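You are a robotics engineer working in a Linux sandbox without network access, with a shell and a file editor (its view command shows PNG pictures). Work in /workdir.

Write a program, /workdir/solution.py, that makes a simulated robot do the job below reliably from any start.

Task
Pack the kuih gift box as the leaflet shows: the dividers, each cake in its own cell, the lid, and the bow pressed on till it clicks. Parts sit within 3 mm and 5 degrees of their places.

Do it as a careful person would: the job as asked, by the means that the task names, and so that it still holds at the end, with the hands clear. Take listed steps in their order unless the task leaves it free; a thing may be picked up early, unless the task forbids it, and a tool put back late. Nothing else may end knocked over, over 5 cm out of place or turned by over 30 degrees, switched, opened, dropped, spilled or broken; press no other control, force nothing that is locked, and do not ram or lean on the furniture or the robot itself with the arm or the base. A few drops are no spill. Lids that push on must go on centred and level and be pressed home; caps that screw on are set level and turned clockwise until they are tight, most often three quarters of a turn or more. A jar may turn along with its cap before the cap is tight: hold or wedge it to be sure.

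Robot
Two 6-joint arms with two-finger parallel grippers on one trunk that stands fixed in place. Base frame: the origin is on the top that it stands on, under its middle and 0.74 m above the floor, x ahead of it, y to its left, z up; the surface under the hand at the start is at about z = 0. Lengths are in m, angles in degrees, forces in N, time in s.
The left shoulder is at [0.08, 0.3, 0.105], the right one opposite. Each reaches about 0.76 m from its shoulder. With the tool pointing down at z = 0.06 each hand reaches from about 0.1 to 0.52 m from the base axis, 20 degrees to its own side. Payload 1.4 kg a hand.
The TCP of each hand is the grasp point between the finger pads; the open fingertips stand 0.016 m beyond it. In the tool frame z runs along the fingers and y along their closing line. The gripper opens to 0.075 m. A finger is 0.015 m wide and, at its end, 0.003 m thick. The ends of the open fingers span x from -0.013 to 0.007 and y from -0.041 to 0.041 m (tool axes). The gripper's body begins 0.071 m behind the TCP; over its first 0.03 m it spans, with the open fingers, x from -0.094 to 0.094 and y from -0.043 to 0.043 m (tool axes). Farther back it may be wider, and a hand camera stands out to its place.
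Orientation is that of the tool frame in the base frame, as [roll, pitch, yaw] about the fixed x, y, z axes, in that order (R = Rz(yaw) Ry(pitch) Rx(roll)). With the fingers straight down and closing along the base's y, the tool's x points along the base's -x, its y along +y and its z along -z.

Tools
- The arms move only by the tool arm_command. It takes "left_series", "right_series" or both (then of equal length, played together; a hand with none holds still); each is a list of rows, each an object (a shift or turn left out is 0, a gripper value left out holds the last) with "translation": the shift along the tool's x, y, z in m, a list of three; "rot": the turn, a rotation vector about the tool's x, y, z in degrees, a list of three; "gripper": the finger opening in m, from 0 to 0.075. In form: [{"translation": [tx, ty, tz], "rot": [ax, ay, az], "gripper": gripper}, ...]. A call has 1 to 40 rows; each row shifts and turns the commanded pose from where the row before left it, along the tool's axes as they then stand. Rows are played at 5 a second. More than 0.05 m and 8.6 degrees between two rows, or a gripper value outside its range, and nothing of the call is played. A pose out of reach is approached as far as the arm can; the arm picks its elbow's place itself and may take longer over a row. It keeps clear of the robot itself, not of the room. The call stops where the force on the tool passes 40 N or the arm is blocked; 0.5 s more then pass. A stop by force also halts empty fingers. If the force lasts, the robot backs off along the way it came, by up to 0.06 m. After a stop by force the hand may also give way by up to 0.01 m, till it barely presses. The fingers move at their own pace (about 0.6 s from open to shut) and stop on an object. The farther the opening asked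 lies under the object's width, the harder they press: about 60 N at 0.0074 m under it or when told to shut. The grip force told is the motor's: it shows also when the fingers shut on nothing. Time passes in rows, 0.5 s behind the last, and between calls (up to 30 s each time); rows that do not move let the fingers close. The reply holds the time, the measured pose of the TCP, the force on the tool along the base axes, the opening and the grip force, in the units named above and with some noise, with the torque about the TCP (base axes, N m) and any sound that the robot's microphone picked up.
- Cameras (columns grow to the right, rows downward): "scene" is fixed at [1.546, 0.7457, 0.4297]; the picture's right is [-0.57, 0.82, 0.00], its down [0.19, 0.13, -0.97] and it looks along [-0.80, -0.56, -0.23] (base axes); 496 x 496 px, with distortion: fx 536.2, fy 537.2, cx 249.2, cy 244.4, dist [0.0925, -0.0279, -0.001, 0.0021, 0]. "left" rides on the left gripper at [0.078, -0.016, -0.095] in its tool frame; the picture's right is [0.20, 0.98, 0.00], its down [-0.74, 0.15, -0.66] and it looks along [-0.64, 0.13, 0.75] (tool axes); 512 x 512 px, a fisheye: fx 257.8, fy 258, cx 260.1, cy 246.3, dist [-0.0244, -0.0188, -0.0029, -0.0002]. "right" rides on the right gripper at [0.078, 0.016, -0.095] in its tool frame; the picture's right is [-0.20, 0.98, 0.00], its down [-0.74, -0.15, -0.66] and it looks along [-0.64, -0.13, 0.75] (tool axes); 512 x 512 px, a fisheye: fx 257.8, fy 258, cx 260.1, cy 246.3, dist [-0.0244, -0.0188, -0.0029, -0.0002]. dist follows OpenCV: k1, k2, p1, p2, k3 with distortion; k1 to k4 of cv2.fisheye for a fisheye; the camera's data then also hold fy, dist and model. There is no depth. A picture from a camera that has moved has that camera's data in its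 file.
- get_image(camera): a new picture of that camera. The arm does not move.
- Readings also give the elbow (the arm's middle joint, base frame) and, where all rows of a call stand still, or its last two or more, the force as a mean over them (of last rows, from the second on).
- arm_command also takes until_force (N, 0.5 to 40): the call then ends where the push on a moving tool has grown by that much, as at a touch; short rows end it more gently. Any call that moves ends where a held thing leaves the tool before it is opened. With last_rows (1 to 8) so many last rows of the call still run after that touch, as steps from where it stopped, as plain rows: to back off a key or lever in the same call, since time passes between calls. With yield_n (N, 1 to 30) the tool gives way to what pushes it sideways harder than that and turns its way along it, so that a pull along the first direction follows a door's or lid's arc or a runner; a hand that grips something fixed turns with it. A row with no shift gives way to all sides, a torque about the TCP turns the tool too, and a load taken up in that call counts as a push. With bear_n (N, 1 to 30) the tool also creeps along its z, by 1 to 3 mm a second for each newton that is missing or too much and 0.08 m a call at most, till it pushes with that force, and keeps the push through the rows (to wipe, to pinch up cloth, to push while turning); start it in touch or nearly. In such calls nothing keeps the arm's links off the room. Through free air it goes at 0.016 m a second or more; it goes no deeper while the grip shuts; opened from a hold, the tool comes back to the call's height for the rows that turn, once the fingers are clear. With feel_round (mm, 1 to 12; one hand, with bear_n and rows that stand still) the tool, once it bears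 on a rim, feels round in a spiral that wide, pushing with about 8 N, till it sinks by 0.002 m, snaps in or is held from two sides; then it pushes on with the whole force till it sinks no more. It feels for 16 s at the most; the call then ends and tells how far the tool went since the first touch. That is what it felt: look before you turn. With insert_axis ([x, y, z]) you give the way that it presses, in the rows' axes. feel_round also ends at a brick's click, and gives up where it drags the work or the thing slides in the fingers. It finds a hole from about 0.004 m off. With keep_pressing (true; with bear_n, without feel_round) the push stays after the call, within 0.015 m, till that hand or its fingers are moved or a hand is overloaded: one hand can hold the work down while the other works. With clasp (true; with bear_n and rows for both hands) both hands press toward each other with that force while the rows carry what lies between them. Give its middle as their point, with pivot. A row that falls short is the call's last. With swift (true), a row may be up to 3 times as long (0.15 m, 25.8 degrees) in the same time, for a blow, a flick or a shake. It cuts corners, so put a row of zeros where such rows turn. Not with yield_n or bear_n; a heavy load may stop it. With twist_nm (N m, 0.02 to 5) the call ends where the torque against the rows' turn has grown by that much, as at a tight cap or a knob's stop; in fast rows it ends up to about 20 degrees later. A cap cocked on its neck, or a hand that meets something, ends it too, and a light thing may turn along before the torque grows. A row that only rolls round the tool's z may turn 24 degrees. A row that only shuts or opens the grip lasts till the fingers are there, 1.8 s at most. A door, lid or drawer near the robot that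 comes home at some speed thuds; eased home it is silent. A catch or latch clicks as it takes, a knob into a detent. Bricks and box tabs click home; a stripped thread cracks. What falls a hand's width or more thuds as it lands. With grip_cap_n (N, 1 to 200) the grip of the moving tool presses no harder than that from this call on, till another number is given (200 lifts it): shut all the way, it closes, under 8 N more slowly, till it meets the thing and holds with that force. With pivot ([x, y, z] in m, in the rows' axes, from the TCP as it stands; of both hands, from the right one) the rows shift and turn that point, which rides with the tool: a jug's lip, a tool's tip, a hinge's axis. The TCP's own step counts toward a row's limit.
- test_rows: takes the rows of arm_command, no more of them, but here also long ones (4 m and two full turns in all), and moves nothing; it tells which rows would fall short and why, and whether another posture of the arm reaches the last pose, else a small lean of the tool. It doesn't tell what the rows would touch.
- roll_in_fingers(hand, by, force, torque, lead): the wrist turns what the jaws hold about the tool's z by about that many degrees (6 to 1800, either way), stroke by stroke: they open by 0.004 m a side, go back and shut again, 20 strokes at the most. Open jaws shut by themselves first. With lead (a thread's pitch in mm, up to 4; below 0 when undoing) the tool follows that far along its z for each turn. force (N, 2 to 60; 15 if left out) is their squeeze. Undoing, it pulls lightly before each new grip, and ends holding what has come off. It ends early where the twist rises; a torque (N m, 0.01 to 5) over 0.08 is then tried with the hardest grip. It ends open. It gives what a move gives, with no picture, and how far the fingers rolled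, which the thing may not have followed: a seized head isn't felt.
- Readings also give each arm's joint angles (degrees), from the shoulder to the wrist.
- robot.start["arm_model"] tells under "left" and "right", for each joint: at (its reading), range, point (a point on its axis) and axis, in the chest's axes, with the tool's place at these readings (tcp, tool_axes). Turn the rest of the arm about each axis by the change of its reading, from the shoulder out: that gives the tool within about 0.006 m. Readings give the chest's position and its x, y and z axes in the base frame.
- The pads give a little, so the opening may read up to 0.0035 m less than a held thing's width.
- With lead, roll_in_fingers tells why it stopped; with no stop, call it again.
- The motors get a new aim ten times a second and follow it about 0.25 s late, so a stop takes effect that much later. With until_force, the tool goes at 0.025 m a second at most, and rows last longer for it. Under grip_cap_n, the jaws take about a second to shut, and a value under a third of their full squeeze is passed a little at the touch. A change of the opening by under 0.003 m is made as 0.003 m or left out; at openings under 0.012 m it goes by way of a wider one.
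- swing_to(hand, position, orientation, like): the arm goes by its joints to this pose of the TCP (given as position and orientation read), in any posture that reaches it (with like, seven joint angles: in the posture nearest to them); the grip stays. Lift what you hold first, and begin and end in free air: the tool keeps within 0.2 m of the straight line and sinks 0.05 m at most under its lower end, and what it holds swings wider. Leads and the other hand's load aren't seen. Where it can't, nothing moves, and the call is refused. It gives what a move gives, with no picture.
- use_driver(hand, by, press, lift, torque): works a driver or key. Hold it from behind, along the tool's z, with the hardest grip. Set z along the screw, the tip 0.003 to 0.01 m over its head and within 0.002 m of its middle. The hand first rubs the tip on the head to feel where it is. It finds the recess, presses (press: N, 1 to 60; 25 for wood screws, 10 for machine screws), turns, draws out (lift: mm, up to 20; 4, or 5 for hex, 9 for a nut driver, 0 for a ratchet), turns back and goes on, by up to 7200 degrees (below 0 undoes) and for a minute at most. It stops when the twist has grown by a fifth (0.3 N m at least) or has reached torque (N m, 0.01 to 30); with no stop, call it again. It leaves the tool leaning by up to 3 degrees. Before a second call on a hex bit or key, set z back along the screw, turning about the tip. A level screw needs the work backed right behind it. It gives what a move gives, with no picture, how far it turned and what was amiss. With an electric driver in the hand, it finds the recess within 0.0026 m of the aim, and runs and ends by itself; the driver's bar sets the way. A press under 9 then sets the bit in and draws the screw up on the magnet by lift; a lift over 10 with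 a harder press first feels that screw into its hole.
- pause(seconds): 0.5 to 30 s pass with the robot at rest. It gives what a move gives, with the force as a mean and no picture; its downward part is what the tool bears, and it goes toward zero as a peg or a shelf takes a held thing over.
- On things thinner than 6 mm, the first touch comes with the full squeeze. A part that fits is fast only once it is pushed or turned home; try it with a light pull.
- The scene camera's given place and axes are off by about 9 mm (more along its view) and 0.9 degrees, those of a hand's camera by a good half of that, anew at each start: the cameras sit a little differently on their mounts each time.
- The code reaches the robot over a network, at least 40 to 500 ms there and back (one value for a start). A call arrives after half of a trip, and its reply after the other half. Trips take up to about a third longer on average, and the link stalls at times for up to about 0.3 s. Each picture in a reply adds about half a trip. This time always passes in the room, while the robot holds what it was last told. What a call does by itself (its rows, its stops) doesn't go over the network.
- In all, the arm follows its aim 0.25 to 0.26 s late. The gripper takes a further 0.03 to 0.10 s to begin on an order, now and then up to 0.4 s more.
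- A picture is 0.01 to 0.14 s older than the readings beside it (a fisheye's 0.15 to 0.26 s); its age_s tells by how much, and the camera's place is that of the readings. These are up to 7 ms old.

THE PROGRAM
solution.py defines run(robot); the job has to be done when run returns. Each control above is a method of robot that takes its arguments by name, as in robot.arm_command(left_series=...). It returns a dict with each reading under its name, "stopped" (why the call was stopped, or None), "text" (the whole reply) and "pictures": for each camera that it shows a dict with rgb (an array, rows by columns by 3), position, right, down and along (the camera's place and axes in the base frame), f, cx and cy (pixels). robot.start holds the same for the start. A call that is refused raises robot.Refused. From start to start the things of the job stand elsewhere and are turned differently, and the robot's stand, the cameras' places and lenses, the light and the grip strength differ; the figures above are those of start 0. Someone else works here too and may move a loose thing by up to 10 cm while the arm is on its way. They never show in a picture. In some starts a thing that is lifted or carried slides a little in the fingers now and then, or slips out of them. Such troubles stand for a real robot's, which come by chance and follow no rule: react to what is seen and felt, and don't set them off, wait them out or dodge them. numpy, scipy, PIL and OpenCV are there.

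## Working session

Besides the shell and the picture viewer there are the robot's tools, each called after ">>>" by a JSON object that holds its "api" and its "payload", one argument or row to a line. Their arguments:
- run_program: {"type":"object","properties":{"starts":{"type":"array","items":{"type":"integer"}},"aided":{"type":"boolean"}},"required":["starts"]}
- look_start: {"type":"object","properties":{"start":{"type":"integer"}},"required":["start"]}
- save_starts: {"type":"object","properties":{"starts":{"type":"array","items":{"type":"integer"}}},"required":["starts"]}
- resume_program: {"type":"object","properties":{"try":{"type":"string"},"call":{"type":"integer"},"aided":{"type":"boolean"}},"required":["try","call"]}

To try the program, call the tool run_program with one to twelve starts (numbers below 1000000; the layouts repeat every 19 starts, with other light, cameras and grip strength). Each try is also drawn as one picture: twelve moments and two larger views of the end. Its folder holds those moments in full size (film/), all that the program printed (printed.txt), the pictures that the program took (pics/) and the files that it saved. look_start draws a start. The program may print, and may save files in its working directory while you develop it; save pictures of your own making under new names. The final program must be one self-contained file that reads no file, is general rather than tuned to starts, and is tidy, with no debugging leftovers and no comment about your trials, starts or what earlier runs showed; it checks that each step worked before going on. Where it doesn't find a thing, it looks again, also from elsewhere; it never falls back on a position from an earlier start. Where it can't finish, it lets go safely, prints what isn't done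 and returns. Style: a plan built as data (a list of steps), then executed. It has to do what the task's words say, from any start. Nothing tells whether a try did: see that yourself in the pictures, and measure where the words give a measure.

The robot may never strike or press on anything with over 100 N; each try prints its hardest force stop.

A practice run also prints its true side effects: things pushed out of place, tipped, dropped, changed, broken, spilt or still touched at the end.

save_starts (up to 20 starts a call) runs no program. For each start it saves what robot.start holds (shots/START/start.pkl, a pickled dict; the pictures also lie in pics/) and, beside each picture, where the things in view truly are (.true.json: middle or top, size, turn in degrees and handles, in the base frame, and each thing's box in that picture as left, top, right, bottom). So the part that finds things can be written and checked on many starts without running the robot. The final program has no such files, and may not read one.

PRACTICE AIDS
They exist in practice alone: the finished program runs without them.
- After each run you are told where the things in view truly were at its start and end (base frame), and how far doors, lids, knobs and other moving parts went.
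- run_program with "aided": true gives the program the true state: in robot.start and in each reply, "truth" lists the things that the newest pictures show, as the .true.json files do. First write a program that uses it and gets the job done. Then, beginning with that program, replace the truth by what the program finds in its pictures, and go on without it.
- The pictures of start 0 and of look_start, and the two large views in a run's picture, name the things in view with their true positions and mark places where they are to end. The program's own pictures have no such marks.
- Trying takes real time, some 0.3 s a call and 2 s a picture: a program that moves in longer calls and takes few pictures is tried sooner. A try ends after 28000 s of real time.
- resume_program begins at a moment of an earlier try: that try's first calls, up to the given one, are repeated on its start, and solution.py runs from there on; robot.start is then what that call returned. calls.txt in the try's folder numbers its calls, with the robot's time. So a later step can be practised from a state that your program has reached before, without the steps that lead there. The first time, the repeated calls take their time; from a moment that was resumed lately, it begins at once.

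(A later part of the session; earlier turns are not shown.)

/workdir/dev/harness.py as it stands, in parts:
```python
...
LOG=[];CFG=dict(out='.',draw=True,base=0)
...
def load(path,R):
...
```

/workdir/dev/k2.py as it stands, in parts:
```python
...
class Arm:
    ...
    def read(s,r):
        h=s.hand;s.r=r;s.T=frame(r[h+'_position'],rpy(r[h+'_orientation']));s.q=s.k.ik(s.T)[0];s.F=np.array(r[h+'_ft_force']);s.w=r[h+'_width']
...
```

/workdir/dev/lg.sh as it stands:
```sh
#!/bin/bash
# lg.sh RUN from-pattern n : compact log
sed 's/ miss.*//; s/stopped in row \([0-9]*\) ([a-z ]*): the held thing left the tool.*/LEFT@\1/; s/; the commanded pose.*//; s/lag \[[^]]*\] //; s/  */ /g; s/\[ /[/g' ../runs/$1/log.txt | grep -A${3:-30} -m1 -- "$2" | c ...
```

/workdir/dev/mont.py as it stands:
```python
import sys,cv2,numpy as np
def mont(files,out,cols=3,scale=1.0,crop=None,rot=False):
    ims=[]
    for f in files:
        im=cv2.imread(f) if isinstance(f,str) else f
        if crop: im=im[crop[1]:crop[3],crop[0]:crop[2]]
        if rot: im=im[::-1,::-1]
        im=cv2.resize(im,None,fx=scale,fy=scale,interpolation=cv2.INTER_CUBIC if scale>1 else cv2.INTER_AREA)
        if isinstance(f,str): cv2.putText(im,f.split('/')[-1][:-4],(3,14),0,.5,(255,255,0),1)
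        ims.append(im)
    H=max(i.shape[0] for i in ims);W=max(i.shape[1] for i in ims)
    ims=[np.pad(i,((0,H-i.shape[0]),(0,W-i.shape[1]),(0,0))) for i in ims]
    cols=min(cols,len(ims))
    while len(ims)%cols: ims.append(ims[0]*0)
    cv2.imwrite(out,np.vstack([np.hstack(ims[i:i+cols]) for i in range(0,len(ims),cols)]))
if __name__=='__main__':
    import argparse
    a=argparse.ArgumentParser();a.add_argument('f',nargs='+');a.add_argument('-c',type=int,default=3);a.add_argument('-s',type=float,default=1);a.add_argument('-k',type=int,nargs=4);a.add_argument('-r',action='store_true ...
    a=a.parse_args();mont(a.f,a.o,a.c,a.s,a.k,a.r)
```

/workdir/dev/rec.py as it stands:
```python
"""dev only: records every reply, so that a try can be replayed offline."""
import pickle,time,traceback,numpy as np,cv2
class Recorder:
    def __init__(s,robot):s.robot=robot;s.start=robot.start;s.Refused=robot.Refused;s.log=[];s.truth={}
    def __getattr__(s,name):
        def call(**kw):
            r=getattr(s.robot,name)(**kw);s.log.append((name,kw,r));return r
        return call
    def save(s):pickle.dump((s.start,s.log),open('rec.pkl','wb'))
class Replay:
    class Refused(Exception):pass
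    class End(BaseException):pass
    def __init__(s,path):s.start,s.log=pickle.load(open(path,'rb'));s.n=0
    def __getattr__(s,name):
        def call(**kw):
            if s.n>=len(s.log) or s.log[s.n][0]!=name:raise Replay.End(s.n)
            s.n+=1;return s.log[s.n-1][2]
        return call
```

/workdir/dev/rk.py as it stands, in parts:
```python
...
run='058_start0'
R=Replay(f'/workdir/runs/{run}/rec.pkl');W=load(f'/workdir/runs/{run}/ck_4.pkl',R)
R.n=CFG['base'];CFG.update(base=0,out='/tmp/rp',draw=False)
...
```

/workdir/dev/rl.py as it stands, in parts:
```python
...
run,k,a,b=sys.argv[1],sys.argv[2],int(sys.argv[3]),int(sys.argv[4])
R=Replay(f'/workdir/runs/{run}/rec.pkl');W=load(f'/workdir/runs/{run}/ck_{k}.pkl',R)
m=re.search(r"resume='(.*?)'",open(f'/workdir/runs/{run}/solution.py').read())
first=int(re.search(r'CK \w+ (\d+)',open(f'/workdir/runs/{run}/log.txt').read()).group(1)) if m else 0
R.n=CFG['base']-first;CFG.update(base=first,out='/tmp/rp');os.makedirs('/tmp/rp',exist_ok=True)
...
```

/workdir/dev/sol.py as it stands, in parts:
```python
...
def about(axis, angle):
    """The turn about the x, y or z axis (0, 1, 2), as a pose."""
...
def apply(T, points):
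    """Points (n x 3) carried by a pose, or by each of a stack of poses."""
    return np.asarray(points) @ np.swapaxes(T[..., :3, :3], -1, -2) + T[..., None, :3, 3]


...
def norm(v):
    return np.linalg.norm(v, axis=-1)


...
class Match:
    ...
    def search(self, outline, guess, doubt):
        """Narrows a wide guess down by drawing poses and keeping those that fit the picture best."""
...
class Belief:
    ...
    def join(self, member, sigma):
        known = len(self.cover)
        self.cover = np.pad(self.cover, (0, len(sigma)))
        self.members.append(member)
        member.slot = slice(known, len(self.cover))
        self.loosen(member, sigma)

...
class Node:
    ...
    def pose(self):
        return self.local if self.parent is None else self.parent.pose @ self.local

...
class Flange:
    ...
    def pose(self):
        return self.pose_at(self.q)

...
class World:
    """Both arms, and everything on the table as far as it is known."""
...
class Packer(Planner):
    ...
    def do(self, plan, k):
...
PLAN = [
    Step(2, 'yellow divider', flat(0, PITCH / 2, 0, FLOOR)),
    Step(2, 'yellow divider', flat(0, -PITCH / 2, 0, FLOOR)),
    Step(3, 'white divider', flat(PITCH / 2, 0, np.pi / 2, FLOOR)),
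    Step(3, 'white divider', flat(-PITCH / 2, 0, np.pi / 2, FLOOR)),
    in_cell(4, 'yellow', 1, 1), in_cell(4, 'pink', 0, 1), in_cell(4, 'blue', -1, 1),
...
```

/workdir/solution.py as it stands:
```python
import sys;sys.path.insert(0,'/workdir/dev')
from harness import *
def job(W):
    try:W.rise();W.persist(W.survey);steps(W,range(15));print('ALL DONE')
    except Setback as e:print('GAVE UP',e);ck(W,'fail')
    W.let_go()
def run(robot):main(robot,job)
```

>>> {"api": "run_program", "payload": {
  "starts": [0,3,7,10,11,16],
  "aided": true
}}

```text
start 0: the program ran to its end; ended at 786 s after 513 calls; force stops 0; side effects: none; picture: runs/064_start0/film.png
truly, at the start (base frame, m): gift box middle [0.498, -0.01, 0.019], turned 57.0 degrees; yellow divider middle [0.761, 0.117, 0.017], turned 171.0 degrees; yellow divider middle [0.756, 0.085, 0.017], turned 171.0 degrees; white divider middle [0.751, 0.054, 0.017], turned 171.0 degrees; white divider middle [0.747, 0.022, 0.017], turned 171.0 degrees; yellow tapioca cake middle [0.202, 0.043, 0.018], turned 179.0 degrees; pink layer cake middle [0.263, 0.113, 0.018], turned -174.0 degrees; blue rice cake middle [0.136, 0.038, 0.018], turned -178.0 degrees; green rice cake middle [0.268, 0.048, 0.018], turned -171.0 degrees; red bean cake middle [0.131, 0.104, 0.017], turned -175.0 degrees; green rice cake middle [0.272, -0.018, 0.018], turned -179.0 degrees; blue rice cake middle [0.141, -0.028, 0.018], turned -172.0 degrees; pink layer cake middle [0.197, 0.109, 0.018], turned -176.0 degrees; yellow tapioca cake middle [0.207, -0.023, 0.018], turned -180.0 degrees; clear lid middle [0.78, -0.131, 0.016], turned -177.0 degrees; ribbon bow middle [0.137, -0.168, 0.018], turned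 -165.0 degrees
truly, at the end (base frame, m): gift box middle [0.433, -0.038, 0.019], turned 87.0 degrees; yellow divider middle [0.432, -0.069, 0.017], turned 177.0 degrees; yellow divider middle [0.435, -0.008, 0.017], turned 177.0 degrees; white divider middle [0.403, -0.038, 0.017], turned 87.0 degrees; white divider middle [0.464, -0.04, 0.017], turned 87.0 degrees; yellow tapioca cake middle [0.497, 0.02, 0.02], turned -93.0 degrees; pink layer cake middle [0.437, 0.022, 0.02], turned 177.0 degrees; blue rice cake middle [0.376, 0.026, 0.02], turned -3.0 degrees; green rice cake middle [0.494, -0.041, 0.02], turned 87.0 degrees; red bean cake middle [0.433, -0.038, 0.019], turned 170.0 degrees; green rice cake middle [0.372, -0.036, 0.02], turned 87.0 degrees; blue rice cake middle [0.493, -0.102, 0.02], turned 87.0 degrees; pink layer cake middle [0.43, -0.099, 0.02], turned 178.0 degrees; yellow tapioca cake middle [0.369, -0.096, 0.02], turned 87.0 degrees; clear lid middle [0.434, -0.037, 0.042], turned 177.0 degrees; ribbon bow middle [0.434, -0.037, 0.061], turned -147.0 degrees
Setback: the pink cake does not sit right
Setback: the grip on the lid is amiss
ALL DONE
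real 894s cpu 89s looks 142 calls 513

start 3: the program ran to its end; ended at 1198 s after 658 calls; force stops 0; side effects: none; picture: runs/064_start3/film.png
truly, at the start (base frame, m): gift box middle [0.501, 0.19, 0.019], turned 25.0 degrees; yellow divider middle [0.781, 0.166, 0.017], turned 157.0 degrees; yellow divider middle [0.769, 0.137, 0.017], turned 157.0 degrees; white divider middle [0.756, 0.108, 0.017], turned 157.0 degrees; white divider middle [0.744, 0.078, 0.017], turned 157.0 degrees; yellow tapioca cake middle [0.206, -0.059, 0.018], turned 162.0 degrees; pink layer cake middle [0.285, -0.009, 0.018], turned 169.0 degrees; blue rice cake middle [0.142, -0.045, 0.018], turned 165.0 degrees; green rice cake middle [0.271, -0.074, 0.018], turned 172.0 degrees; red bean cake middle [0.156, 0.02, 0.017], turned 168.0 degrees; green rice cake middle [0.256, -0.138, 0.018], turned 164.0 degrees; blue rice cake middle [0.127, -0.109, 0.018], turned 171.0 degrees; pink layer cake middle [0.221, 0.005, 0.018], turned 167.0 degrees; yellow tapioca cake middle [0.192, -0.123, 0.018], turned 163.0 degrees; clear lid middle [0.763, -0.149, 0.016], turned 166.0 degrees; ribbon bow middle [0.555, -0.15, 0.018], turned 71.0 degrees
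truly, at the end (base frame, m): gift box middle [0.266, 0.169, 0.019], turned -4.0 degrees; yellow divider middle [0.268, 0.199, 0.017], turned 176.0 degrees; yellow divider middle [0.264, 0.139, 0.017], turned 176.0 degrees; white divider middle [0.235, 0.171, 0.017], turned 86.0 degrees; white divider middle [0.296, 0.167, 0.017], turned 86.0 degrees; yellow tapioca cake middle [0.201, 0.112, 0.02], turned 176.0 degrees; pink layer cake middle [0.27, 0.229, 0.02], turned 86.0 degrees; blue rice cake middle [0.324, 0.104, 0.02], turned -94.0 degrees; green rice cake middle [0.207, 0.174, 0.02], turned -94.0 degrees; red bean cake middle [0.267, 0.168, 0.019], turned -176.0 degrees; green rice cake middle [0.326, 0.165, 0.02], turned -95.0 degrees; blue rice cake middle [0.21, 0.233, 0.02], turned -94.0 degrees; pink layer cake middle [0.262, 0.107, 0.02], turned 176.0 degrees; yellow tapioca cake middle [0.332, 0.225, 0.02], turned -94.0 degrees; clear lid middle [0.266, 0.17, 0.042], turned 176.0 degrees; ribbon bow middle [0.266, 0.17, 0.061], turned 120.0 degrees
Setback: the hand was stopped
Setback: the blue cake does not sit right
Setback: the hand was stopped
Setback: the hand was stopped
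Setback: the box is not seen
Setback: the box is not seen
Setback: the box is not seen
Setback: the box is not seen
ALL DONE
real 1288s cpu 177s looks 184 calls 658

start 7: the program ran to its end; ended at 754 s after 398 calls; force stops 0; side effects: none; picture: runs/064_start7/film.png
truly, at the start (base frame, m): gift box middle [0.341, 0.253, 0.019], turned -55.0 degrees; yellow divider middle [0.498, 0.481, 0.017], turned -157.0 degrees; yellow divider middle [0.51, 0.451, 0.017], turned -157.0 degrees; white divider middle [0.523, 0.422, 0.017], turned -157.0 degrees; white divider middle [0.535, 0.392, 0.017], turned -157.0 degrees; yellow tapioca cake middle [0.248, -0.094, 0.018], turned -162.0 degrees; pink layer cake middle [0.283, -0.008, 0.018], turned -155.0 degrees; blue rice cake middle [0.188, -0.12, 0.018], turned -159.0 degrees; green rice cake middle [0.309, -0.068, 0.018], turned -152.0 degrees; red bean cake middle [0.162, -0.06, 0.017], turned -156.0 degrees; green rice cake middle [0.335, -0.129, 0.018], turned -160.0 degrees; blue rice cake middle [0.214, -0.181, 0.018], turned -153.0 degrees; pink layer cake middle [0.222, -0.034, 0.018], turned -157.0 degrees; yellow tapioca cake middle [0.274, -0.155, 0.018], turned -161.0 degrees; clear lid middle [0.756, 0.37, 0.016], turned 139.0 degrees; ribbon bow middle [0.538, 0.072, 0.018], turned -31.0 degrees
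truly, at the end (base frame, m): gift box middle [0.342, 0.253, 0.019], turned -55.0 degrees; yellow divider middle [0.325, 0.278, 0.017], turned -145.0 degrees; yellow divider middle [0.36, 0.228, 0.017], turned -145.0 degrees; white divider middle [0.318, 0.235, 0.017], turned 125.0 degrees; white divider middle [0.367, 0.27, 0.017], turned 125.0 degrees; yellow tapioca cake middle [0.327, 0.168, 0.02], turned -145.0 degrees; pink layer cake middle [0.378, 0.203, 0.02], turned -145.0 degrees; blue rice cake middle [0.428, 0.238, 0.02], turned -55.0 degrees; green rice cake middle [0.293, 0.217, 0.02], turned -55.0 degrees; red bean cake middle [0.343, 0.252, 0.019], turned -91.0 degrees; green rice cake middle [0.391, 0.288, 0.02], turned -55.0 degrees; blue rice cake middle [0.257, 0.267, 0.02], turned -55.0 degrees; pink layer cake middle [0.308, 0.303, 0.02], turned -145.0 degrees; yellow tapioca cake middle [0.356, 0.337, 0.02], turned -55.0 degrees; clear lid middle [0.344, 0.252, 0.042], turned 125.0 degrees; ribbon bow middle [0.344, 0.252, 0.061], turned -11.0 degrees
Setback: the box is not seen
ALL DONE
real 822s cpu 63s looks 119 calls 398

start 10: the program ran to its end; ended at 879 s after 539 calls; force stops 0; side effects: none; picture: runs/064_start10/film.png
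truly, at the start (base frame, m): gift box middle [0.492, 0.149, 0.019], turned -22.0 degrees; yellow divider middle [0.764, 0.138, 0.017], turned -175.0 degrees; yellow divider middle [0.767, 0.106, 0.017], turned -175.0 degrees; white divider middle [0.77, 0.075, 0.017], turned -175.0 degrees; white divider middle [0.772, 0.043, 0.017], turned -175.0 degrees; yellow tapioca cake middle [0.206, 0.092, 0.018], turned 180.0 degrees; pink layer cake middle [0.267, 0.163, 0.018], turned -173.0 degrees; blue rice cake middle [0.14, 0.087, 0.018], turned -177.0 degrees; green rice cake middle [0.272, 0.097, 0.018], turned -170.0 degrees; red bean cake middle [0.135, 0.153, 0.017], turned -174.0 degrees; green rice cake middle [0.277, 0.032, 0.018], turned -178.0 degrees; blue rice cake middle [0.146, 0.021, 0.018], turned -171.0 degrees; pink layer cake middle [0.201, 0.158, 0.018], turned -175.0 degrees; yellow tapioca cake middle [0.212, 0.026, 0.018], turned -179.0 degrees; clear lid middle [0.747, -0.099, 0.016], turned 89.0 degrees; ribbon bow middle [0.224, -0.241, 0.018], turned -65.0 degrees
truly, at the end (base frame, m): gift box middle [0.438, 0.088, 0.019], turned -81.0 degrees; yellow divider middle [0.433, 0.117, 0.017], turned -171.0 degrees; yellow divider middle [0.443, 0.058, 0.017], turned -171.0 degrees; white divider middle [0.408, 0.082, 0.017], turned 99.0 degrees; white divider middle [0.468, 0.092, 0.017], turned 99.0 degrees; yellow tapioca cake middle [0.488, 0.157, 0.02], turned -81.0 degrees; pink layer cake middle [0.449, 0.027, 0.02], turned 99.0 degrees; blue rice cake middle [0.368, 0.137, 0.02], turned -81.0 degrees; green rice cake middle [0.376, 0.078, 0.02], turned -81.0 degrees; red bean cake middle [0.439, 0.087, 0.019], turned -179.0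 degrees; green rice cake middle [0.497, 0.097, 0.02], turned -81.0 degrees; blue rice cake middle [0.509, 0.036, 0.02], turned -81.0 degrees; pink layer cake middle [0.427, 0.147, 0.02], turned -171.0 degrees; yellow tapioca cake middle [0.388, 0.019, 0.02], turned -171.0 degrees; clear lid middle [0.439, 0.089, 0.042], turned 99.0 degrees; ribbon bow middle [0.439, 0.089, 0.061], turned -15.0 degrees
Setback: the yellow divider does not sit right
Setback: the grip on the lid is amiss
Setback: the grip on the lid is amiss
ALL DONE
real 977s cpu 118s looks 153 calls 539

start 11: the program ran to its end; ended at 1007 s after 521 calls; force stops 0; side effects: none; picture: runs/064_start11/film.png
truly, at the start (base frame, m): gift box middle [0.541, -0.002, 0.019], turned -93.0 degrees; yellow divider middle [0.792, 0.099, 0.017], turned 170.0 degrees; yellow divider middle [0.787, 0.067, 0.017], turned 170.0 degrees; white divider middle [0.782, 0.036, 0.017], turned 170.0 degrees; white divider middle [0.776, 0.004, 0.017], turned 170.0 degrees; yellow tapioca cake middle [0.268, 0.056, 0.018], turned 158.0 degrees; pink layer cake middle [0.351, 0.1, 0.018], turned 165.0 degrees; blue rice cake middle [0.205, 0.075, 0.018], turned 161.0 degrees; green rice cake middle [0.331, 0.036, 0.018], turned 168.0 degrees; red bean cake middle [0.225, 0.138, 0.017], turned 164.0 degrees; green rice cake middle [0.312, -0.027, 0.018], turned 160.0 degrees; blue rice cake middle [0.186, 0.012, 0.018], turned 167.0 degrees; pink layer cake middle [0.288, 0.119, 0.018], turned 163.0 degrees; yellow tapioca cake middle [0.249, -0.007, 0.018], turned 159.0 degrees; clear lid middle [0.807, -0.17, 0.016], turned -173.0 degrees; ribbon bow middle [0.242, -0.157, 0.018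], turned -56.0 degrees
truly, at the end (base frame, m): gift box middle [0.515, 0.068, 0.019], turned -106.0 degrees; yellow divider middle [0.507, 0.038, 0.017], turned 164.0 degrees; yellow divider middle [0.523, 0.097, 0.017], turned 164.0 degrees; white divider middle [0.486, 0.076, 0.017], turned 74.0 degrees; white divider middle [0.544, 0.059, 0.017], turned 74.0 degrees; yellow tapioca cake middle [0.439, 0.026, 0.02], turned 163.0 degrees; pink layer cake middle [0.498, 0.008, 0.02], turned 164.0 degrees; blue rice cake middle [0.475, 0.143, 0.02], turned 164.0 degrees; green rice cake middle [0.458, 0.085, 0.02], turned 164.0 degrees; red bean cake middle [0.513, 0.068, 0.019], turned -171.0 degrees; green rice cake middle [0.573, 0.051, 0.02], turned 164.0 degrees; blue rice cake middle [0.558, -0.007, 0.02], turned -106.0 degrees; pink layer cake middle [0.533, 0.125, 0.02], turned 164.0 degrees; yellow tapioca cake middle [0.591, 0.109, 0.02], turned 164.0 degrees; clear lid middle [0.516, 0.068, 0.042], turned -106.0 degrees; ribbon bow middle [0.516, 0.068, 0.061], turned -19.0 degrees
Setback: the box is not seen
ALL DONE
real 1085s cpu 121s looks 144 calls 521

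start 16: the program ran to its end; ended at 1501 s after 887 calls; force stops 0; side effects: none; picture: runs/064_start16/film.png
truly, at the start (base frame, m): gift box middle [0.477, -0.059, 0.019], turned -121.0 degrees; yellow divider middle [0.169, -0.052, 0.017], turned -41.0 degrees; yellow divider middle [0.19, -0.028, 0.017], turned -41.0 degrees; white divider middle [0.211, -0.004, 0.017], turned -41.0 degrees; white divider middle [0.232, 0.02, 0.017], turned -41.0 degrees; yellow tapioca cake middle [0.541, -0.412, 0.018], turned -32.0 degrees; pink layer cake middle [0.452, -0.44, 0.018], turned -25.0 degrees; blue rice cake middle [0.599, -0.443, 0.018], turned -29.0 degrees; green rice cake middle [0.482, -0.382, 0.018], turned -22.0 degrees; red bean cake middle [0.569, -0.501, 0.017], turned -26.0 degrees; green rice cake middle [0.512, -0.323, 0.018], turned -30.0 degrees; blue rice cake middle [0.63, -0.384, 0.018], turned -23.0 degrees; pink layer cake middle [0.51, -0.471, 0.018], turned -27.0 degrees; yellow tapioca cake middle [0.571, -0.354, 0.018], turned -31.0 degrees; clear lid middle [0.326, 0.158, 0.016], turned 117.0 degrees; ribbon bow middle [0.328, -0.223, 0.018], turned -134.0 degrees
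truly, at the end (base frame, m): gift box middle [0.478, -0.059, 0.019], turned -121.0 degrees; yellow divider middle [0.462, -0.085, 0.017], turned 149.0 degrees; yellow divider middle [0.494, -0.033, 0.017], turned 149.0 degrees; white divider middle [0.452, -0.043, 0.017], turned -121.0 degrees; white divider middle [0.504, -0.074, 0.017], turned -121.0 degrees; yellow tapioca cake middle [0.395, -0.078, 0.02], turned 60.0 degrees; pink layer cake middle [0.447, -0.11, 0.02], turned 59.0 degrees; blue rice cake middle [0.499, -0.142, 0.02], turned 59.0 degrees; green rice cake middle [0.424, -0.027, 0.02], turned -31.0 degrees; red bean cake middle [0.479, -0.058, 0.019], turned 61.0 degrees; green rice cake middle [0.528, -0.089, 0.02], turned -31.0 degrees; blue rice cake middle [0.456, 0.025, 0.02], turned 60.0 degrees; pink layer cake middle [0.51, -0.005, 0.02], turned 59.0 degrees; yellow tapioca cake middle [0.561, -0.037, 0.02], turned 59.0 degrees; clear lid middle [0.477, -0.06, 0.042], turned 59.0 degrees; ribbon bow middle [0.517, -0.032, 0.059], turned 43.0 degrees
Setback: the bow does not sit right
Setback: the bow is nowhere to be seen
Setback: the bow is nowhere to be seen
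Setback: the bow is nowhere to be seen
Setback: the bow is nowhere to be seen
Setback: the bow is nowhere to be seen
Setback: the bow is nowhere to be seen
GAVE UP too many setbacks
real 1417s cpu 128s looks 344 calls 887
```

```bash
cd /workdir/dev; ls ../runs/064_start16 | grep -v '^L[0-9]\|^ck_'; du -sh ../runs; df -h /workdir | tail -1; for s in 0 3 7 10 11 16; do echo == $s; grep -n 'SETBACK\|^CK' ../runs/064_start$s/log.txt | grep -B1 SETBACK | grep -v '^--' | cut -c1-70 | tr '\n' ';'; echo; done
```

```text
calls.txt
film
film.png
log.txt
pics
printed.txt
rec.pkl
solution.py
4.6G	../runs
/dev/vda        252G  6.5G   75G   8% /
== 0
244:CK 5 217;274:SETBACK the pink cake does not sit right;483:CK 13 428;508:SETBACK the grip on the lid is amiss;
== 3
303:CK 5 272;317:SETBACK the hand was stopped;439:CK 10 391;473:SETBACK the blue cake does not sit right;488:SETBACK the hand was stopped;514:CK 11 457;526:SETBACK the hand was stopped;567:CK 13 502;606:SETBACK the box is not seen;624:SETBACK the box is not seen;645:SETBACK the box is not seen;661:SETBACK the box is not seen;
== 7
365:CK 13 318;391:SETBACK the box is not seen;
== 10
122:CK 1 110;151:SETBACK the yellow divider does not sit right;494:CK 13 439;524:SETBACK the grip on the lid is amiss;537:SETBACK the grip on the lid is amiss;
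== 11
476:CK 13 423;518:SETBACK the box is not seen;
== 16
405:CK 14 348;456:SETBACK the bow does not sit right;573:SETBACK the bow is nowhere to be seen;649:SETBACK the bow is nowhere to be seen;725:SETBACK the bow is nowhere to be seen;801:SETBACK the bow is nowhere to be seen;877:SETBACK the bow is nowhere to be seen;953:SETBACK the bow is nowhere to be seen;954:SETBACK too many setbacks;
```

```bash
cd /workdir/dev; W=175 ./lg.sh 064_start16 'CK 14' 56
```

```text
CK 14 348
WAY bow right 0.7 tilt 20 at [0. 3.9 28.5]
 349 t559 r 11 p [314.7 -224.8 84.1] F [2. 1.3 1.3] w62.2 g0.0 
look 106 right bow:91/216/3455/118 MISSED yd 
 351 t561 r 7 p [321.6 -223.2 43.4] F [0. 0.4 1.5] w62.2 g0.0 
look 107 right bow:94/268/5075/112 MISSED yd 
 353 t563 r 4 p [323.1 -221.9 28.7] F [0.1 -0.5 2.4] w62.2 g0.0 
 354 t564 r 3 p [321.5 -222.9 27.5] F [1.7 1. 0.5] w62.2 g0.0 
 355 t565 r 2 p [320.7 -223.2 26.7] F [-1.7 -0.2 -0.4] w51.0 g0.1 
 356 t568 r 5 p [321. -223. 27.3] F [0.1 0.2 0.1] w37.8 g4.0 
 357 t570 r 8 p [320.8 -223.7 76.8] F [1.1 0.1 0.3] w35.3 g4.0 
look 108 right bow:84/174/4050/113 MISSED yd inhand [5.4 -0.1 26.7 -116.7 -116.7 20. ]
 359 t574 r 14 p [474.8 -59.8 119.5] F [-8.8 -5.4 -4.2] w35.3 g4.1 
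look 109 right bow:82/180/4089/118 lid:95/1355/5186/142 MISSED yd inhand [5.6 -0. 26.1 -116.8 -116.8 19.8]
 361 t577 r 5 p [473.8 -57.2 91.9] F [-8.7 -3.9 -3.4] w45.1 g6.6 
look 110 right bow:79/212/5347/118 lid:95/1435/5180/144 MISSED yd inhand [5.7 -0. 25.9 -116.9 -116.9 19.7]
 363 t578 r 3 p [474.3 -57.3 89.1] F [-1.1 0.1 0.2] w45.4 g5.2 
 364 t580 r 3 p [474.5 -57.3 88.9] F [-3.4 -2. -0.8] w45.4 g5.4 
 365 t581 r 3 p [475.3 -58.1 88.5] F [0.1 0.2 0.6] w45.4 g5.2 
 366 t582 r 3 p [474.5 -58.5 87.3] F [-4. -1.9 -1.8] w45.4 g5.5 
look 111 right bow:83/210/5394/117 lid:89/1465/5096/133 MISSED yd inhand [5.7 -0. 25.8 -116.9 -116.9 19.7]
 368 t585 r 5 p [478.8 -55.7 81.7] F [1.5 1.3 1.5] w45.4 g4.1 
 369 t586 r 3 p [481.1 -54.5 79.2] F [2.2 1.5 2.9] w45.4 g4.8 
 370 t587 r 4 p [480.9 -55.1 77.3] F [-8.1 -4.5 -3.7] w45.4 g4.4 
 371 t588 r 2 p [481. -54.2 76.2] F [0.7 0.2 -0.2] w57.4 g0.1 
 372 t590 r 7 p [480.6 -54.1 124.8] F [-3.2 -2. -1.6] w57.4 g0.1 
look 112 right bow:49/240/4132/95 MISSED yd 
 374 t593 r 9 p [453.3 -66.7 154.9] F [4.7 2.5 2.3] w57.4 g0.0 
look 113 right bow:50/192/2763/95 MISSED yd 
 376 t597 r 11 p [461.6 -89.7 149.7] F [2.5 2.2 0.7] w57.4 g0.0 
look 114 right bow:45/170/2398/95 MISSED yd 
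 378 t598 r 4 p [451.5 -97.9 144. ] F [2.9 1.5 1.6] w57.4 g0.1 
look 115 right bow:54/164/2341/97 MISSED yd 
 380 t600 r 4 p [445.4 -90.3 152.5] F [-3.4 -2.2 -2. ] w57.4 g0.1 
look 116 right bow:52/162/2121/97 MISSED yd 
 382 t603 r 7 p [434.6 -74.3 142.6] F [3. 1.5 0.5] w57.4 g0.0 
look 117 right bow:44/166/2411/100 MISSED yd 
 384 t605 r 4 p [442.2 -68.8 145.9] F [-3.5 -2.5 -2.1] w57.4 g0.0 
look 118 right bow:44/170/2320/101 MISSED yd 
 386 t608 l 10 p [271.4 300.6 330.5] F [-1.4 1.6 -2.7] w75.0 g0.0 
look 119 left MISSED bow,yd 
 388 t611 l 10 p [281.5 134.6 254.3] F [-0.3 1.4 -2. ] w50.1 g0.0 
look 120 left MISSED bow,yd 
 390 t613 l 8 p [291.8 124.4 332.7] F [1.3 -0.8 2. ] w15.1 g0.1 
look 121 left MISSED bow,yd 
 392 t617 l 12 p [331.3 355.3 257. ] F [-2. -0.7 -2. ] w74.8 g0.0 
look 122 left MISSED bow,yd 
 394 t619 l 8 p [250.8 303.9 332.5] F [-0.2 0.1 0.4] w74.8 g0.0 
 395 t622 r 13 p [275.2 -299.1 317.5] F [0.7 1.6 0.4] w75.0 g0.0 
look 123 right MISSED yd 
SITS bow False [-4.1 -7.1 8.4] 2.5 -29.8
SETBACK the bow does not sit right
 397 t625 r 10 p [206.7 -424.6 317.5] F [1.1 1.6 -1.1] w75.0 g0.1 
 398 t629 l 16 p [441.5 -12.8 139.1] F [-2.8 2.8 -0.6] w74.8 g0.1 
look 124 left bow:42/170/2269/92 MISSED yd 
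 400 t631 l 3 p [443.5 -15.9 149.4] F [-2.2 2.7 -1.7] w74.8 g0.0 
look 125 left bow:47/166/2152/94 MISSED yd 
```

```bash
cd /workdir/dev; R=../runs/064_start16; python3 mont.py $R/L109.jpg $R/L111.jpg $R/L112.jpg $R/L113.jpg $R/L115.jpg $R/L124.jpg -c 3 -s 0.9 -k 260 420 760 900
```

```text
(no output)
```

View /workdir/dev/v.png

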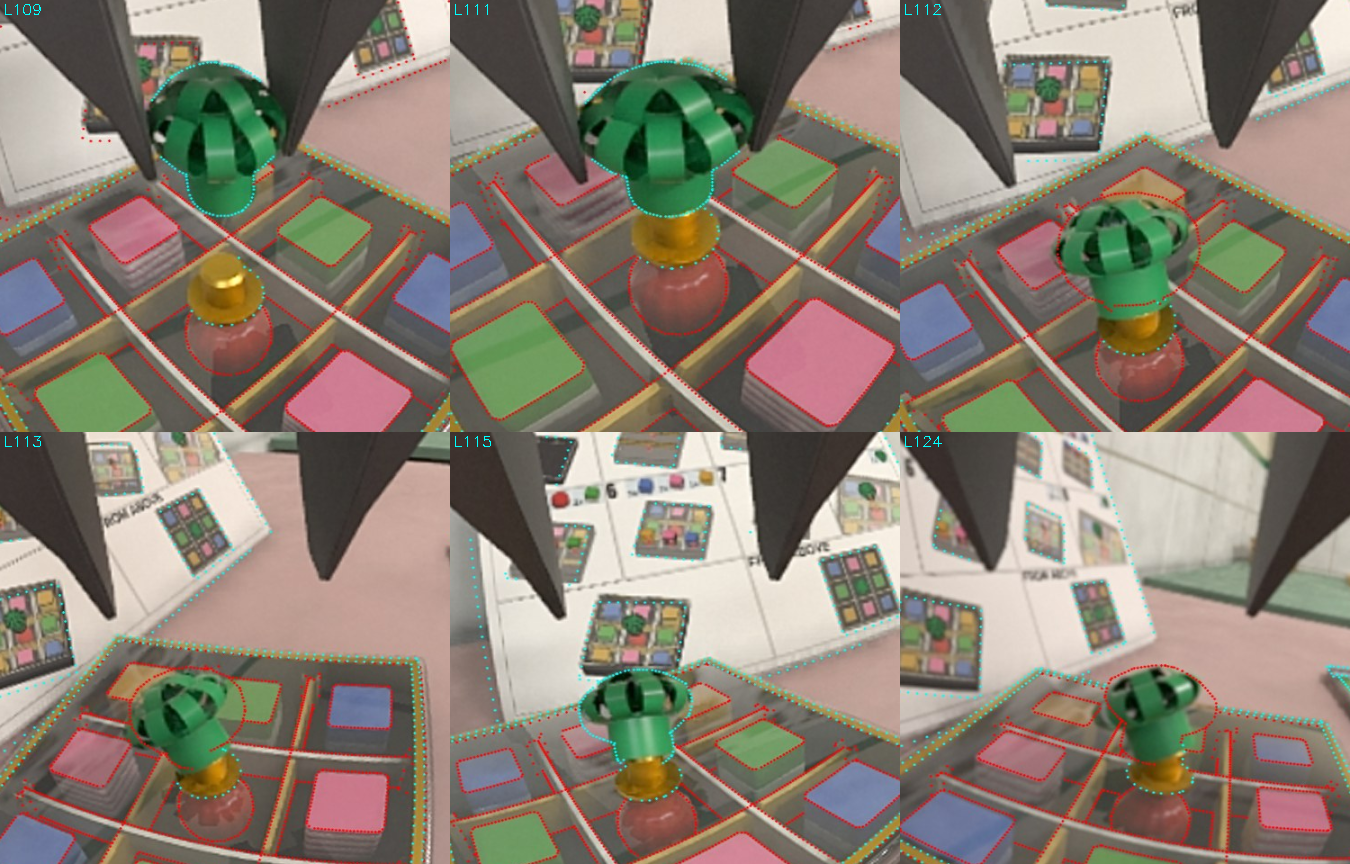

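```bash
cd /workdir/dev; for s in 0 7 11; do echo == $s;  grep -A42 'CK 14' ../runs/064_start$s/log.txt | grep -v 'look\|CK' | sed -n '7,32p' | sed 's/ miss.*//; s/  */ /g; s/\[ /[/g' | cut -c1-120 | grep -v ' 1[0-9] p'; done;  grep -E '^  (36[1-9]|37[01]) ' ../runs/064_start16/log.txt | cut -c1-150
```

```text
== 0
 482 t738 r 3 p [140. -165.7 28.4] lag [-1.9 -0.9 1.2] F [-0.5 1.6 0.1] w61.8 g0.1 
 483 t739 r 3 p [139.8 -166.2 28. ] lag [-2.2 -0.7 0.4] F [0.3 0.2 0.4] w61.8 g0.1 
 484 t740 r 2 p [139.9 -166.5 27.6] lag [-2. -0.1 0.7] F [-0.7 -0.4 -0.7] w50.6 g0.0 
 485 t742 r 5 p [139.9 -166.2 27.9] lag [-1.7 -0.6 0.4] F [0. -0.1 0.5] w36.2 g2.0 
 486 t744 r 8 p [139.6 -165.9 77.2] lag [-0.4 -0.1 1.9] F [-1.5 3.4 1.6] w36.5 g2.6 
 490 t752 r 5 p [439. -36.7 92.4] lag [-1. 1.4 -1.3] F [-6.6 -4.2 -3.1] w44.8 g7.4 
 492 t754 r 3 p [439.3 -37. 86.9] lag [-0.1 0.1 -1.8] F [1. 0.1 0.6] w45.1 g6.5 
 493 t755 r 3 p [437.5 -35.5 86.1] lag [-0.2 0.1 -0.3] F [-0.4 -0.6 -0.3] w45.1 g6.5 
 494 t756 r 3 p [438.4 -36.4 88. ] lag [0.2 -0.5 2. ] F [-0.7 0.3 -1.1] w45.1 g6.7 
 496 t759 r 7 p [439.8 -34.1 77.3] lag [-0.7 -2.3 -3.6] F [6.5 4.2 1.3] w45.1 g4.6 
 497 t760 r 3 p [440. -34.8 76.6] lag [-0.9 -1.6 -7.8] F [4.2 3.2 6.3] w45.1 g5.2 
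 498 t761 r 4 p [440.1 -34.7 76.9] lag [-0.1 -0.1 -2.3] F [1.6 0.7 0.5] w45.1 g4.7 
 499 t762 r 2 p [440.1 -34.7 76.7] lag [0.1 -0.4 -2.1] F [-1.9 -1.3 -0.5] w57.0 g0.1 
 500 t765 r 8 p [439.7 -34.4 126.8] lag [0.3 -0.5 -2. ] F [-6.4 -4.5 -3.9] w57.0 g0.0 
SITS bow True [0.9 0.1 2. ] 1.2 14.9
 502 t766 r 4 p [441.1 -34.5 125.1] lag [0.3 -1. -0.9] F [0.5 1.2 -0.2] w57.0 g0.1 
 503 t771 r 2 p [441.2 -34.8 125.4] lag [0.1 -0.6 -1.6] F [-0.2 0.2 0. ] w0.3 g0.0 
 505 t773 r 7 p [438.3 -36.9 100.9] lag [0.3 0.4 1.4] F [4.9 2.8 1.6] w0.3 g0.2 
 506 t774 r 1 p [438.5 -35.9 97.1] lag [-0.3 -0. 0.2] F [0.2 -1.4 0.5] w0.3 g0.2 
 507 t775 r 3 p [438.8 -36.2 96.9] lag [-0.6 0.3 -7.5] F [3.4 2.3 5. ] w0.3 g0.0 
 508 t776 r 3 p [438.4 -36.3 96.6] lag [-0.4 0.6 -15.1] F [2. 1.4 5.7] w0.3 g0.1 
 509 t778 r 3 p [438.6 -36. 94.9] lag [-0.5 0.1 -21.3] F [2.9 1.4 10.8] w0.3 g0.0 heard: snap
 510 t779 r 4 p [438.4 -36.5 95.9] lag [-0.5 1.6 -3. ] F [-4.8 -4.2 -2. ] w0.3 g0.1 
 511 t781 r 8 p [438.9 -36.6 146.3] lag [-0.5 -0.4 -2.5] F [-4.4 -2.4 -2.6] w0.3 g0.1 
SITS bow True [1.1 0.3 1.9] 1.4 14.7
== 7
 365 t694 l 3 p [525.3 74. 30. ] lag [-2.5 -0.8 -1. ] F [1.5 -0.7 -0.1] w61.9 g0.1 
 366 t696 l 3 p [523.8 75.2 29.4] lag [-1.4 0.1 1. ] F [4.1 -1.9 0.1] w61.9 g0.0 
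 367 t697 l 2 p [523.2 75.2 29.5] lag [-1.2 -1.1 1.3] F [0.8 -0.2 -0.5] w50.8 g0.1 
 368 t700 l 5 p [523.7 75.4 30.8] lag [-1.9 -1.5 -0. ] F [-2.1 0.9 0.1] w36.4 g2.1 
 369 t702 l 7 p [523.9 76.2 78.3] lag [-0.7 -0.5 -0.1] F [-1.2 0.1 -0.8] w36.4 g1.9 
 373 t710 l 5 p [328.4 254.2 94.4] lag [-0.7 -0.9 -0.9] F [3. -0.4 1. ] w45.1 g6.6 
 375 t713 l 3 p [328.7 253. 91.2] lag [-1.1 -0.9 -2.6] F [0.1 -0.1 1.9] w45.5 g5.1 
 376 t714 l 3 p [328.6 252.4 90.9] lag [-0.8 -0.3 0.5] F [-0.5 -0. -1.2] w45.5 g5.5 
 377 t716 l 3 p [328.1 252.6 91.9] lag [-1.2 0.3 -0.3] F [2.3 -1.5 0.8] w45.5 g5.7 
 378 t717 l 3 p [327.8 253. 91.5] lag [-0.2 0.4 -1.4] F [-0.5 -0.7 0.8] w45.5 g5.2 
 380 t720 l 3 p [327.8 253.2 88.9] lag [0. 0.3 -1.2] F [0.3 0.6 0.9] w45.5 g5.8 
 381 t722 l 6 p [328.9 252.8 77.9] lag [-1.4 -0.1 -4.2] F [0.5 0.8 3.1] w45.5 g4.7 
 382 t723 l 3 p [329.4 252.5 77.3] lag [-1.9 0.2 -6.6] F [0.6 0.4 5.9] w45.5 g4.7 
 383 t725 l 4 p [329.4 252.3 77.4] lag [0. 0.1 -2. ] F [-1. 0.7 0.5] w45.5 g4.2 
 384 t726 l 2 p [329.4 252.3 76.6] lag [-0.1 -0.2 -1.2] F [0.5 -0.2 0.6] w56.7 g0.1 
 385 t729 l 8 p [329.7 252.3 126.4] lag [-0.6 -0.5 2.4] F [-0.6 -0.3 -0.9] w56.7 g0.1 
SITS bow True [0.6 -0.4 2.4] 0.6 -44.9
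 387 t732 l 8 p [334.1 252.8 124.1] lag [-0.2 -0.2 0.7] F [-3.5 0.7 -1.8] w56.7 g0.0 
 388 t736 l 2 p [333.9 252.6 124.3] lag [0. 0.1 -0. ] F [0. 0. -0.] w0.0 g32.4 
 390 t739 l 7 p [332.9 251.4 102.4] lag [-0.5 -0.9 -1. ] F [2. -0.1 1.2] w0.0 g32.6 
 391 t741 l 3 p [331.8 251.9 100.2] lag [0.6 -0.5 1.3] F [4.6 -0.3 1.3] w0.0 g32.5 
 392 t742 l 1 p [332.2 251.7 96.6] lag [0.2 -0. -2. ] F [-0.3 0.5 0.7] w0.0 g32.1 
 393 t744 l 3 p [331.7 252. 95.5] lag [0.7 -0.4 -8.8] F [2.8 -0.9 7.5] w0.0 g31.8 
 394 t745 l 3 p [332. 251.8 94.2] lag [0.4 -0.1 -15.4] F [2.9 -0.5 12.2] w0.0 g33.0 heard: snap
 395 t747 l 4 p [331.8 251.6 94.8] lag [0.2 0.1 -2.5] F [2. -0.8 4.4] w0.0 g32.6 
== 11
 495 t958 l 2 p [242.3 -152.7 27.6] lag [0.4 -1.7 -1.3] F [-1.3 2.8 -0.5] w51.6 g0.0 
 496 t960 l 5 p [242.3 -153.6 27.7] lag [0.4 -0.8 -1.4] F [0.5 -1.1 0.2] w37.2 g2.7 
 497 t962 l 8 p [241.3 -152.4 74.1] lag [0.9 -1. 7.1] F [0.7 -0.1 -0.8] w37.2 g2.6 
 501 t971 l 5 p [513.5 71.5 92. ] lag [-1.1 -1.6 -1.8] F [-8.5 3.5 -3.2] w44.4 g6.9 
 503 t973 l 3 p [513.4 71.6 88.9] lag [0.2 0. 2.2] F [1.2 -0.3 -0.1] w44.7 g5.4 
 505 t977 l 7 p [514.4 71.3 78.3] lag [-1.1 -0.6 -4. ] F [1. -0.4 0.6] w44.7 g5.0 
 506 t978 l 3 p [514.2 70.8 74.5] lag [-0.9 -0.1 -6.4] F [1.9 -0.9 3.2] w44.7 g5.2 
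 507 t980 l 4 p [514.2 70.6 74.7] lag [-0.6 -1.1 -2.2] F [-3. 0.3 -2.2] w44.7 g4.3 
 508 t981 l 2 p [514.4 70.9 74.8] lag [-0.3 -0.4 -2.3] F [1.7 -1.1 0.9] w56.7 g0.0 
 509 t983 l 7 p [515.4 69.7 125.5] lag [-1.1 0.8 -3.4] F [-3.5 2.6 -1.5] w56.7 g0.1 
SITS bow True [1. 0. 2.1] 0.5 -29.8
 511 t986 l 3 p [516.6 71.1 126. ] lag [-1.1 -0.7 3.9] F [7.8 -3.1 2.4] w56.7 g0.1 
 512 t990 l 2 p [516.8 71.1 128.3] lag [-1. -0.7 1.1] F [1. -0.1 -0.2] w0.0 g0.0 
 514 t993 l 7 p [513.1 71. 100.2] lag [-1. -1.9 2.2] F [4.2 -1.8 1.9] w0.0 g0.1 
 515 t994 l 1 p [513.4 70.2 98.3] lag [-1.4 -0.9 -0.8] F [2.7 -1.6 1.8] w0.0 g0.1 
 516 t996 l 3 p [514.2 69.6 97. ] lag [-2.5 -1.1 -7.6] F [4.5 -2. 4.7] w0.0 g0.1 
 517 t997 l 3 p [513.7 70. 95.5] lag [-1.8 -1.1 -14.2] F [3.5 -1.6 6.5] w0.0 g0.1 heard: snap
 518 t999 l 4 p [513.8 70. 96.8] lag [0.1 0.4 -3.3] F [1.8 -0.7 -0.6] w0.0 g0.0 
 519 t1001 l 8 p [512.8 69.8 146.3] lag [0.4 -1.2 -2.1] F [-7.8 3.7 -5.5] w0.0 g0.1 
SITS bow True [1.8 -0.1 2. ] 0.1 -29.7
  361 t577 r 5 p [473.8 -57.2  91.9] lag [-0.1  0.3  2.9] F [-8.7 -3.9 -3.4] w45.1 g6.6   miss [-0.2  1.  -0.6] 0.1
  363 t578 r 3 p [474.3 -57.3  89.1] lag [ 0.5 -0.9 -0.8] F [-1.1  0.1  0.2] w45.4 g5.2   miss [ 0.7 -0.3  1.7] 0.2
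  364 t580 r 3 p [474.5 -57.3  88.9] lag [ 1.  -2.2 -1.9] F [-3.4 -2.  -0.8] w45.4 g5.4   miss [0.2 0.9 1.5] 0.3
  365 t581 r 3 p [475.3 -58.1  88.5] lag [ 0.3 -1.6 -2.1] F [0.1 0.2 0.6] w45.4 g5.2   miss [1.  0.1 1.1] 0.3
  366 t582 r 3 p [474.5 -58.5  87.3] lag [-0.7 -0.9 -2.4] F [-4.  -1.9 -1.8] w45.4 g5.5   miss [ 0.1 -0.2 -0.2] 0.1
  368 t585 r 5 p [478.8 -55.7  81.7] lag [-3.6 -3.  -7.2] F [1.5 1.3 1.5] w45.4 g4.1   miss [4.4 2.7 9.5] 2.1
  369 t586 r 3 p [481.1 -54.5  79.2] lag [-6.1 -3.8 -9.3] F [2.2 1.5 2.9] w45.4 g4.8  
  370 t587 r 4 p [480.9 -55.1  77.3] lag [ 0.2  0.6 -0.1] F [-8.1 -4.5 -3.7] w45.4 g4.4  
  371 t588 r 2 p [481.  -54.2  76.2] lag [ 0.8 -1.5  1. ] F [ 0.7  0.2 -0.2] w57.4 g0.1  
```

```bash
cd /workdir/dev; cat > tr.py <<'E'
"""tr.py RUN call0 call1 name...: the truth in replies"""
import sys,pickle
s,log=pickle.load(open(f'/workdir/runs/{sys.argv[1]}/rec.pkl','rb'))
for n in range(int(sys.argv[2]),int(sys.argv[3])+1):
    name,kw,r=log[n-1]
    if name=='get_image':print(n,' | '.join('%s %s y%.0f t%s'%(t['name'][:9],[round(1e3*x) for x in t['centre']],t['yaw'],t.get('tilt')) for t in r.get('truth',[]) if any(w in t['name'] for w in sys.argv[4:])))
E
python3 tr.py 064_start16 358 376 bow lid; python3 tr.py 064_start0 490 501 bow lid;  python3 tr.py 064_start7 373 386 bow lid; python3 tr.py 064_start11 500 511 bow lid;python3 tr.py 064_start16 377 887 bow | awk '{k=$0; sub(/^[0-9]+/,"",k); if(k!=p && k!=" ")print; if(k!=" ")p=k}'
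```

```text
358 clear lid [479, -58, 42] y59 t0 | ribbon bo [328, -224, 68] y-135 t1
360 clear lid [479, -58, 42] y59 t0 | ribbon bo [482, -59, 111] y-124 t0
362 clear lid [479, -58, 42] y59 t0 | ribbon bo [481, -56, 83] y-124 t1
367 clear lid [479, -58, 42] y59 t0 | ribbon bo [481, -57, 78] y-124 t1
373 clear lid [479, -58, 42] y59 t0 | ribbon bo [488, -52, 68] y-119 t35
375 clear lid [479, -58, 42] y59 t0 | ribbon bo [488, -52, 68] y-119 t35
491 clear lid [434, -37, 42] y177 t0 | ribbon bo [436, -37, 83] y-145 t1
495 clear lid [434, -37, 42] y177 t0 | ribbon bo [436, -37, 79] y-145 t1
501 clear lid [434, -38, 42] y177 t0 | ribbon bo [434, -38, 62] y-148 t0
374 clear lid [343, 252, 42] y125 t0 | ribbon bo [346, 253, 82] y-9 t1
379 clear lid [343, 252, 42] y125 t0 | ribbon bo [345, 253, 79] y-10 t0
386 clear lid [344, 252, 42] y125 t0 | ribbon bo [343, 253, 62] y-11 t0
500 clear lid [516, 68, 42] y-106 t0 | ribbon bo [514, 70, 109] y-21 t0
502 clear lid [516, 68, 42] y-106 t0 | ribbon bo [517, 68, 83] y-21 t0
504 clear lid [516, 68, 42] y-106 t0 | ribbon bo [517, 68, 79] y-21 t0
510 clear lid [516, 68, 42] y-106 t0 | ribbon bo [516, 68, 62] y-19 t0
377 ribbon bo [488, -52, 68] y-119 t35
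415 ribbon bo [488, -52, 117] y-119 t36
417 ribbon bo [481, -56, 108] y-118 t39
419 ribbon bo [481, -56, 81] y-118 t39
425 ribbon bo [483, -56, 80] y-115 t45
436 ribbon bo [517, -32, 59] y43 t180
```

```bash
cd /workdir/dev; cat > er.py <<'E'
"""replays steps of aided tries and tells estimate minus truth (ahead, left, up as the camera looks), relative to a reference thing"""
from harness import *
import re
NAMES=dict(bow='bow',lid='lid',box='gift box')
MID=dict(bow=.018,lid=.016,box=.019)
def truth_of(R,t):
    key=NAMES.get(t.kind) or (t.kind if t.family=='divider' else t.kind.split()[0]);tr=R.log[R.n-1][2].get('truth',[])
    c=[x for x in tr if key in x['name'] and (t.family!='cake' or 'cake' in x['name'])]
    est=apply(t.pose,[(0,0,MID.get(t.kind,.011 if t.family=='divider' else .013 if 'red' in t.kind else .014))])[0]
    if not c:return None
    x=min(c,key=lambda x:norm(x['centre']-est));return est-x['centre'],x
def replay(run,k,each,ks=None):
    R=Replay(f'/workdir/runs/{run}/rec.pkl');W=load(f'/workdir/runs/{run}/ck_{k}.pkl',R)
    m=re.search(r"resume='(.*?)'",open(f'/workdir/runs/{run}/solution.py').read())
    first=int(re.search(r'CK \w+ (\d+)',open(f'/workdir/runs/{run}/log.txt').read()).group(1)) if m else 0
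    R.n=CFG['base']-first;CFG.update(base=first,out='/tmp/rp',draw=False);old=World.look;LOG.clear()
    def look(W,arm,*w):
        r=old(W,arm,*w);each(W,R,arm,w);return r
    World.look=look
    try:
        for j in ks or [k]:W.do(PLAN,j)
    except (Replay.End,Setback) as e:pass
    finally:World.look=old
    return W
def heading(arm):return about(2,np.arctan2(*arm.camera.pose[1::-1,2]))[:3,:3]
E
cat > eb.py <<'E'
from er import *
import sol
exec(sys.argv[1] if len(sys.argv)>1 else '')
rows={}
for s in (0,3,7,10,11,16):
    n=[0]
    def each(W,R,arm,w):
        n[0]+=1
        if n[0]>7:raise Replay.End()
        b,l=truth_of(R,W.bow),truth_of(R,W.lid)
        if b and b[1]['tilt']<5:rows.setdefault(n[0],[]).append(np.r_[1e3*(b[0]-(l[0] if l and n[0]>3 else 0))@heading(arm),W.bow.latest.share*100])
    replay(f'064_start{s}',14,each)
for k,v in rows.items():print(k,np.mean(v,0),np.std(v,0)[:3],len(v))
E
python3 eb.py
```

```text
1 [-0.2  0.3 -0.3 90.8] [5.4 1.7 0.1] 6
2 [-0.3  0.4 -0.3 89.6] [5.3 1.8 0.1] 6
3 [-0.8  0.5  0.2 88.4] [5.1 1.5 0.7] 6
4 [-1.5  0.3  1.8 82.6] [0.4 0.5 0.2] 6
5 [-1.7 -0.1  1.9 74.6] [0.7 0.2 0.3] 6
6 [-1.8 -0.2  1.9 76.5] [0.5 0.5 0.4] 6
7 [-1.  -0.1  1.8 76.2] [0.7 0.5 0.2] 5
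```

```bash
cd /workdir/dev; t(){ echo "== $*"; python3 eb.py "
r0,h0,k,kz=$1,$2,$3,$4
sol.SHAPES['bow']=Shape([('ribbon', lathe([(r0, 0), (r0, h0)])),('ribbon', lathe([(r*k,z*kz) for r,z in [(18, 17.2), (22.7, 22), (22.6, 27), (17, 32), (8, 36.8)]]))])"; }; t 12.55 17.5 1.02 1.02 & t 12.8 17.2 1 1 > /tmp/o2; wait; cat /tmp/o2; t 12.6 17.2 1.0 1.03 & t 12.6 17.2 1.03 1 >/tmp/o2; wait; cat /tmp/o2
```

```text
== 12.55 17.5 1.02 1.02
1 [-0.3  0.2 -0.4 68.2] [5.2 1.7 0.2] 6
2 [-0.2  0.3 -0.5 81.5] [5.2 1.8 0.2] 6
3 [-2.   0.3 -0.4 82.1] [5.2 1.9 0.7] 4
4 [-0.7  0.4  0.8 81.7] [0.4 0.6 0.2] 4
5 [-0.9  0.   1.  75.2] [0.7 0.2 0.1] 4
== 12.8 17.2 1 1
1 [-0.1  0.3 -0.3 90.8] [5.3 1.7 0.1] 6
2 [-0.1  0.4 -0.3 86.7] [5.3 1.8 0.1] 6
3 [-2.1  0.3 -0.  82.3] [5.1 1.9 0.8] 4
4 [-0.9  0.3  1.6 82. ] [0.3 0.6 0.3] 4
5 [-1.1 -0.   1.8 76.4] [0.5 0.2 0.1] 4
6 [-1.5  0.6  1.1 86.3] [0. 0. 0.] 1
7 [-0.1  0.1  1.2 74.1] [0. 0. 0.] 1
== 12.6 17.2 1.0 1.03
1 [-0.3  0.3 -0.4 83.4] [5.3 1.7 0.1] 6
2 [-0.4  0.3 -0.4 85.3] [5.2 1.7 0.2] 6
3 [-0.5  0.5 -0.6 76.1] [4.9 1.6 0.7] 6
4 [-1.   0.3  0.7 79.1] [0.4 0.5 0.2] 6
5 [-0.9 -0.1  0.6 74.5] [0.6 0.3 0.3] 6
6 [-2.   0.2  0.7 74.6] [0. 0. 0.] 1
7 [-1.2  0.4  0.7 74.3] [0. 0. 0.] 1
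== 12.6 17.2 1.03 1
1 [-0.3  0.1 -0.3 63.8] [5.2 1.8 0.2] 6
2 [ 0.   0.2 -0.4 81.6] [5.3 1.9 0.2] 6
3 [-2.1 -0.2  0.2 85.6] [6.  2.  0.9] 3
4 [-0.9  0.5  1.5 83.4] [0.2 0.7 0.2] 3
5 [-1.2  0.1  1.8 74.1] [0.5 0.3 0.1] 3
6 [-1.6  0.7  1.1 84.3] [0. 0. 0.] 1
7 [ 2.2  0.2 -1.4 74.8] [0. 0. 0.] 1
```

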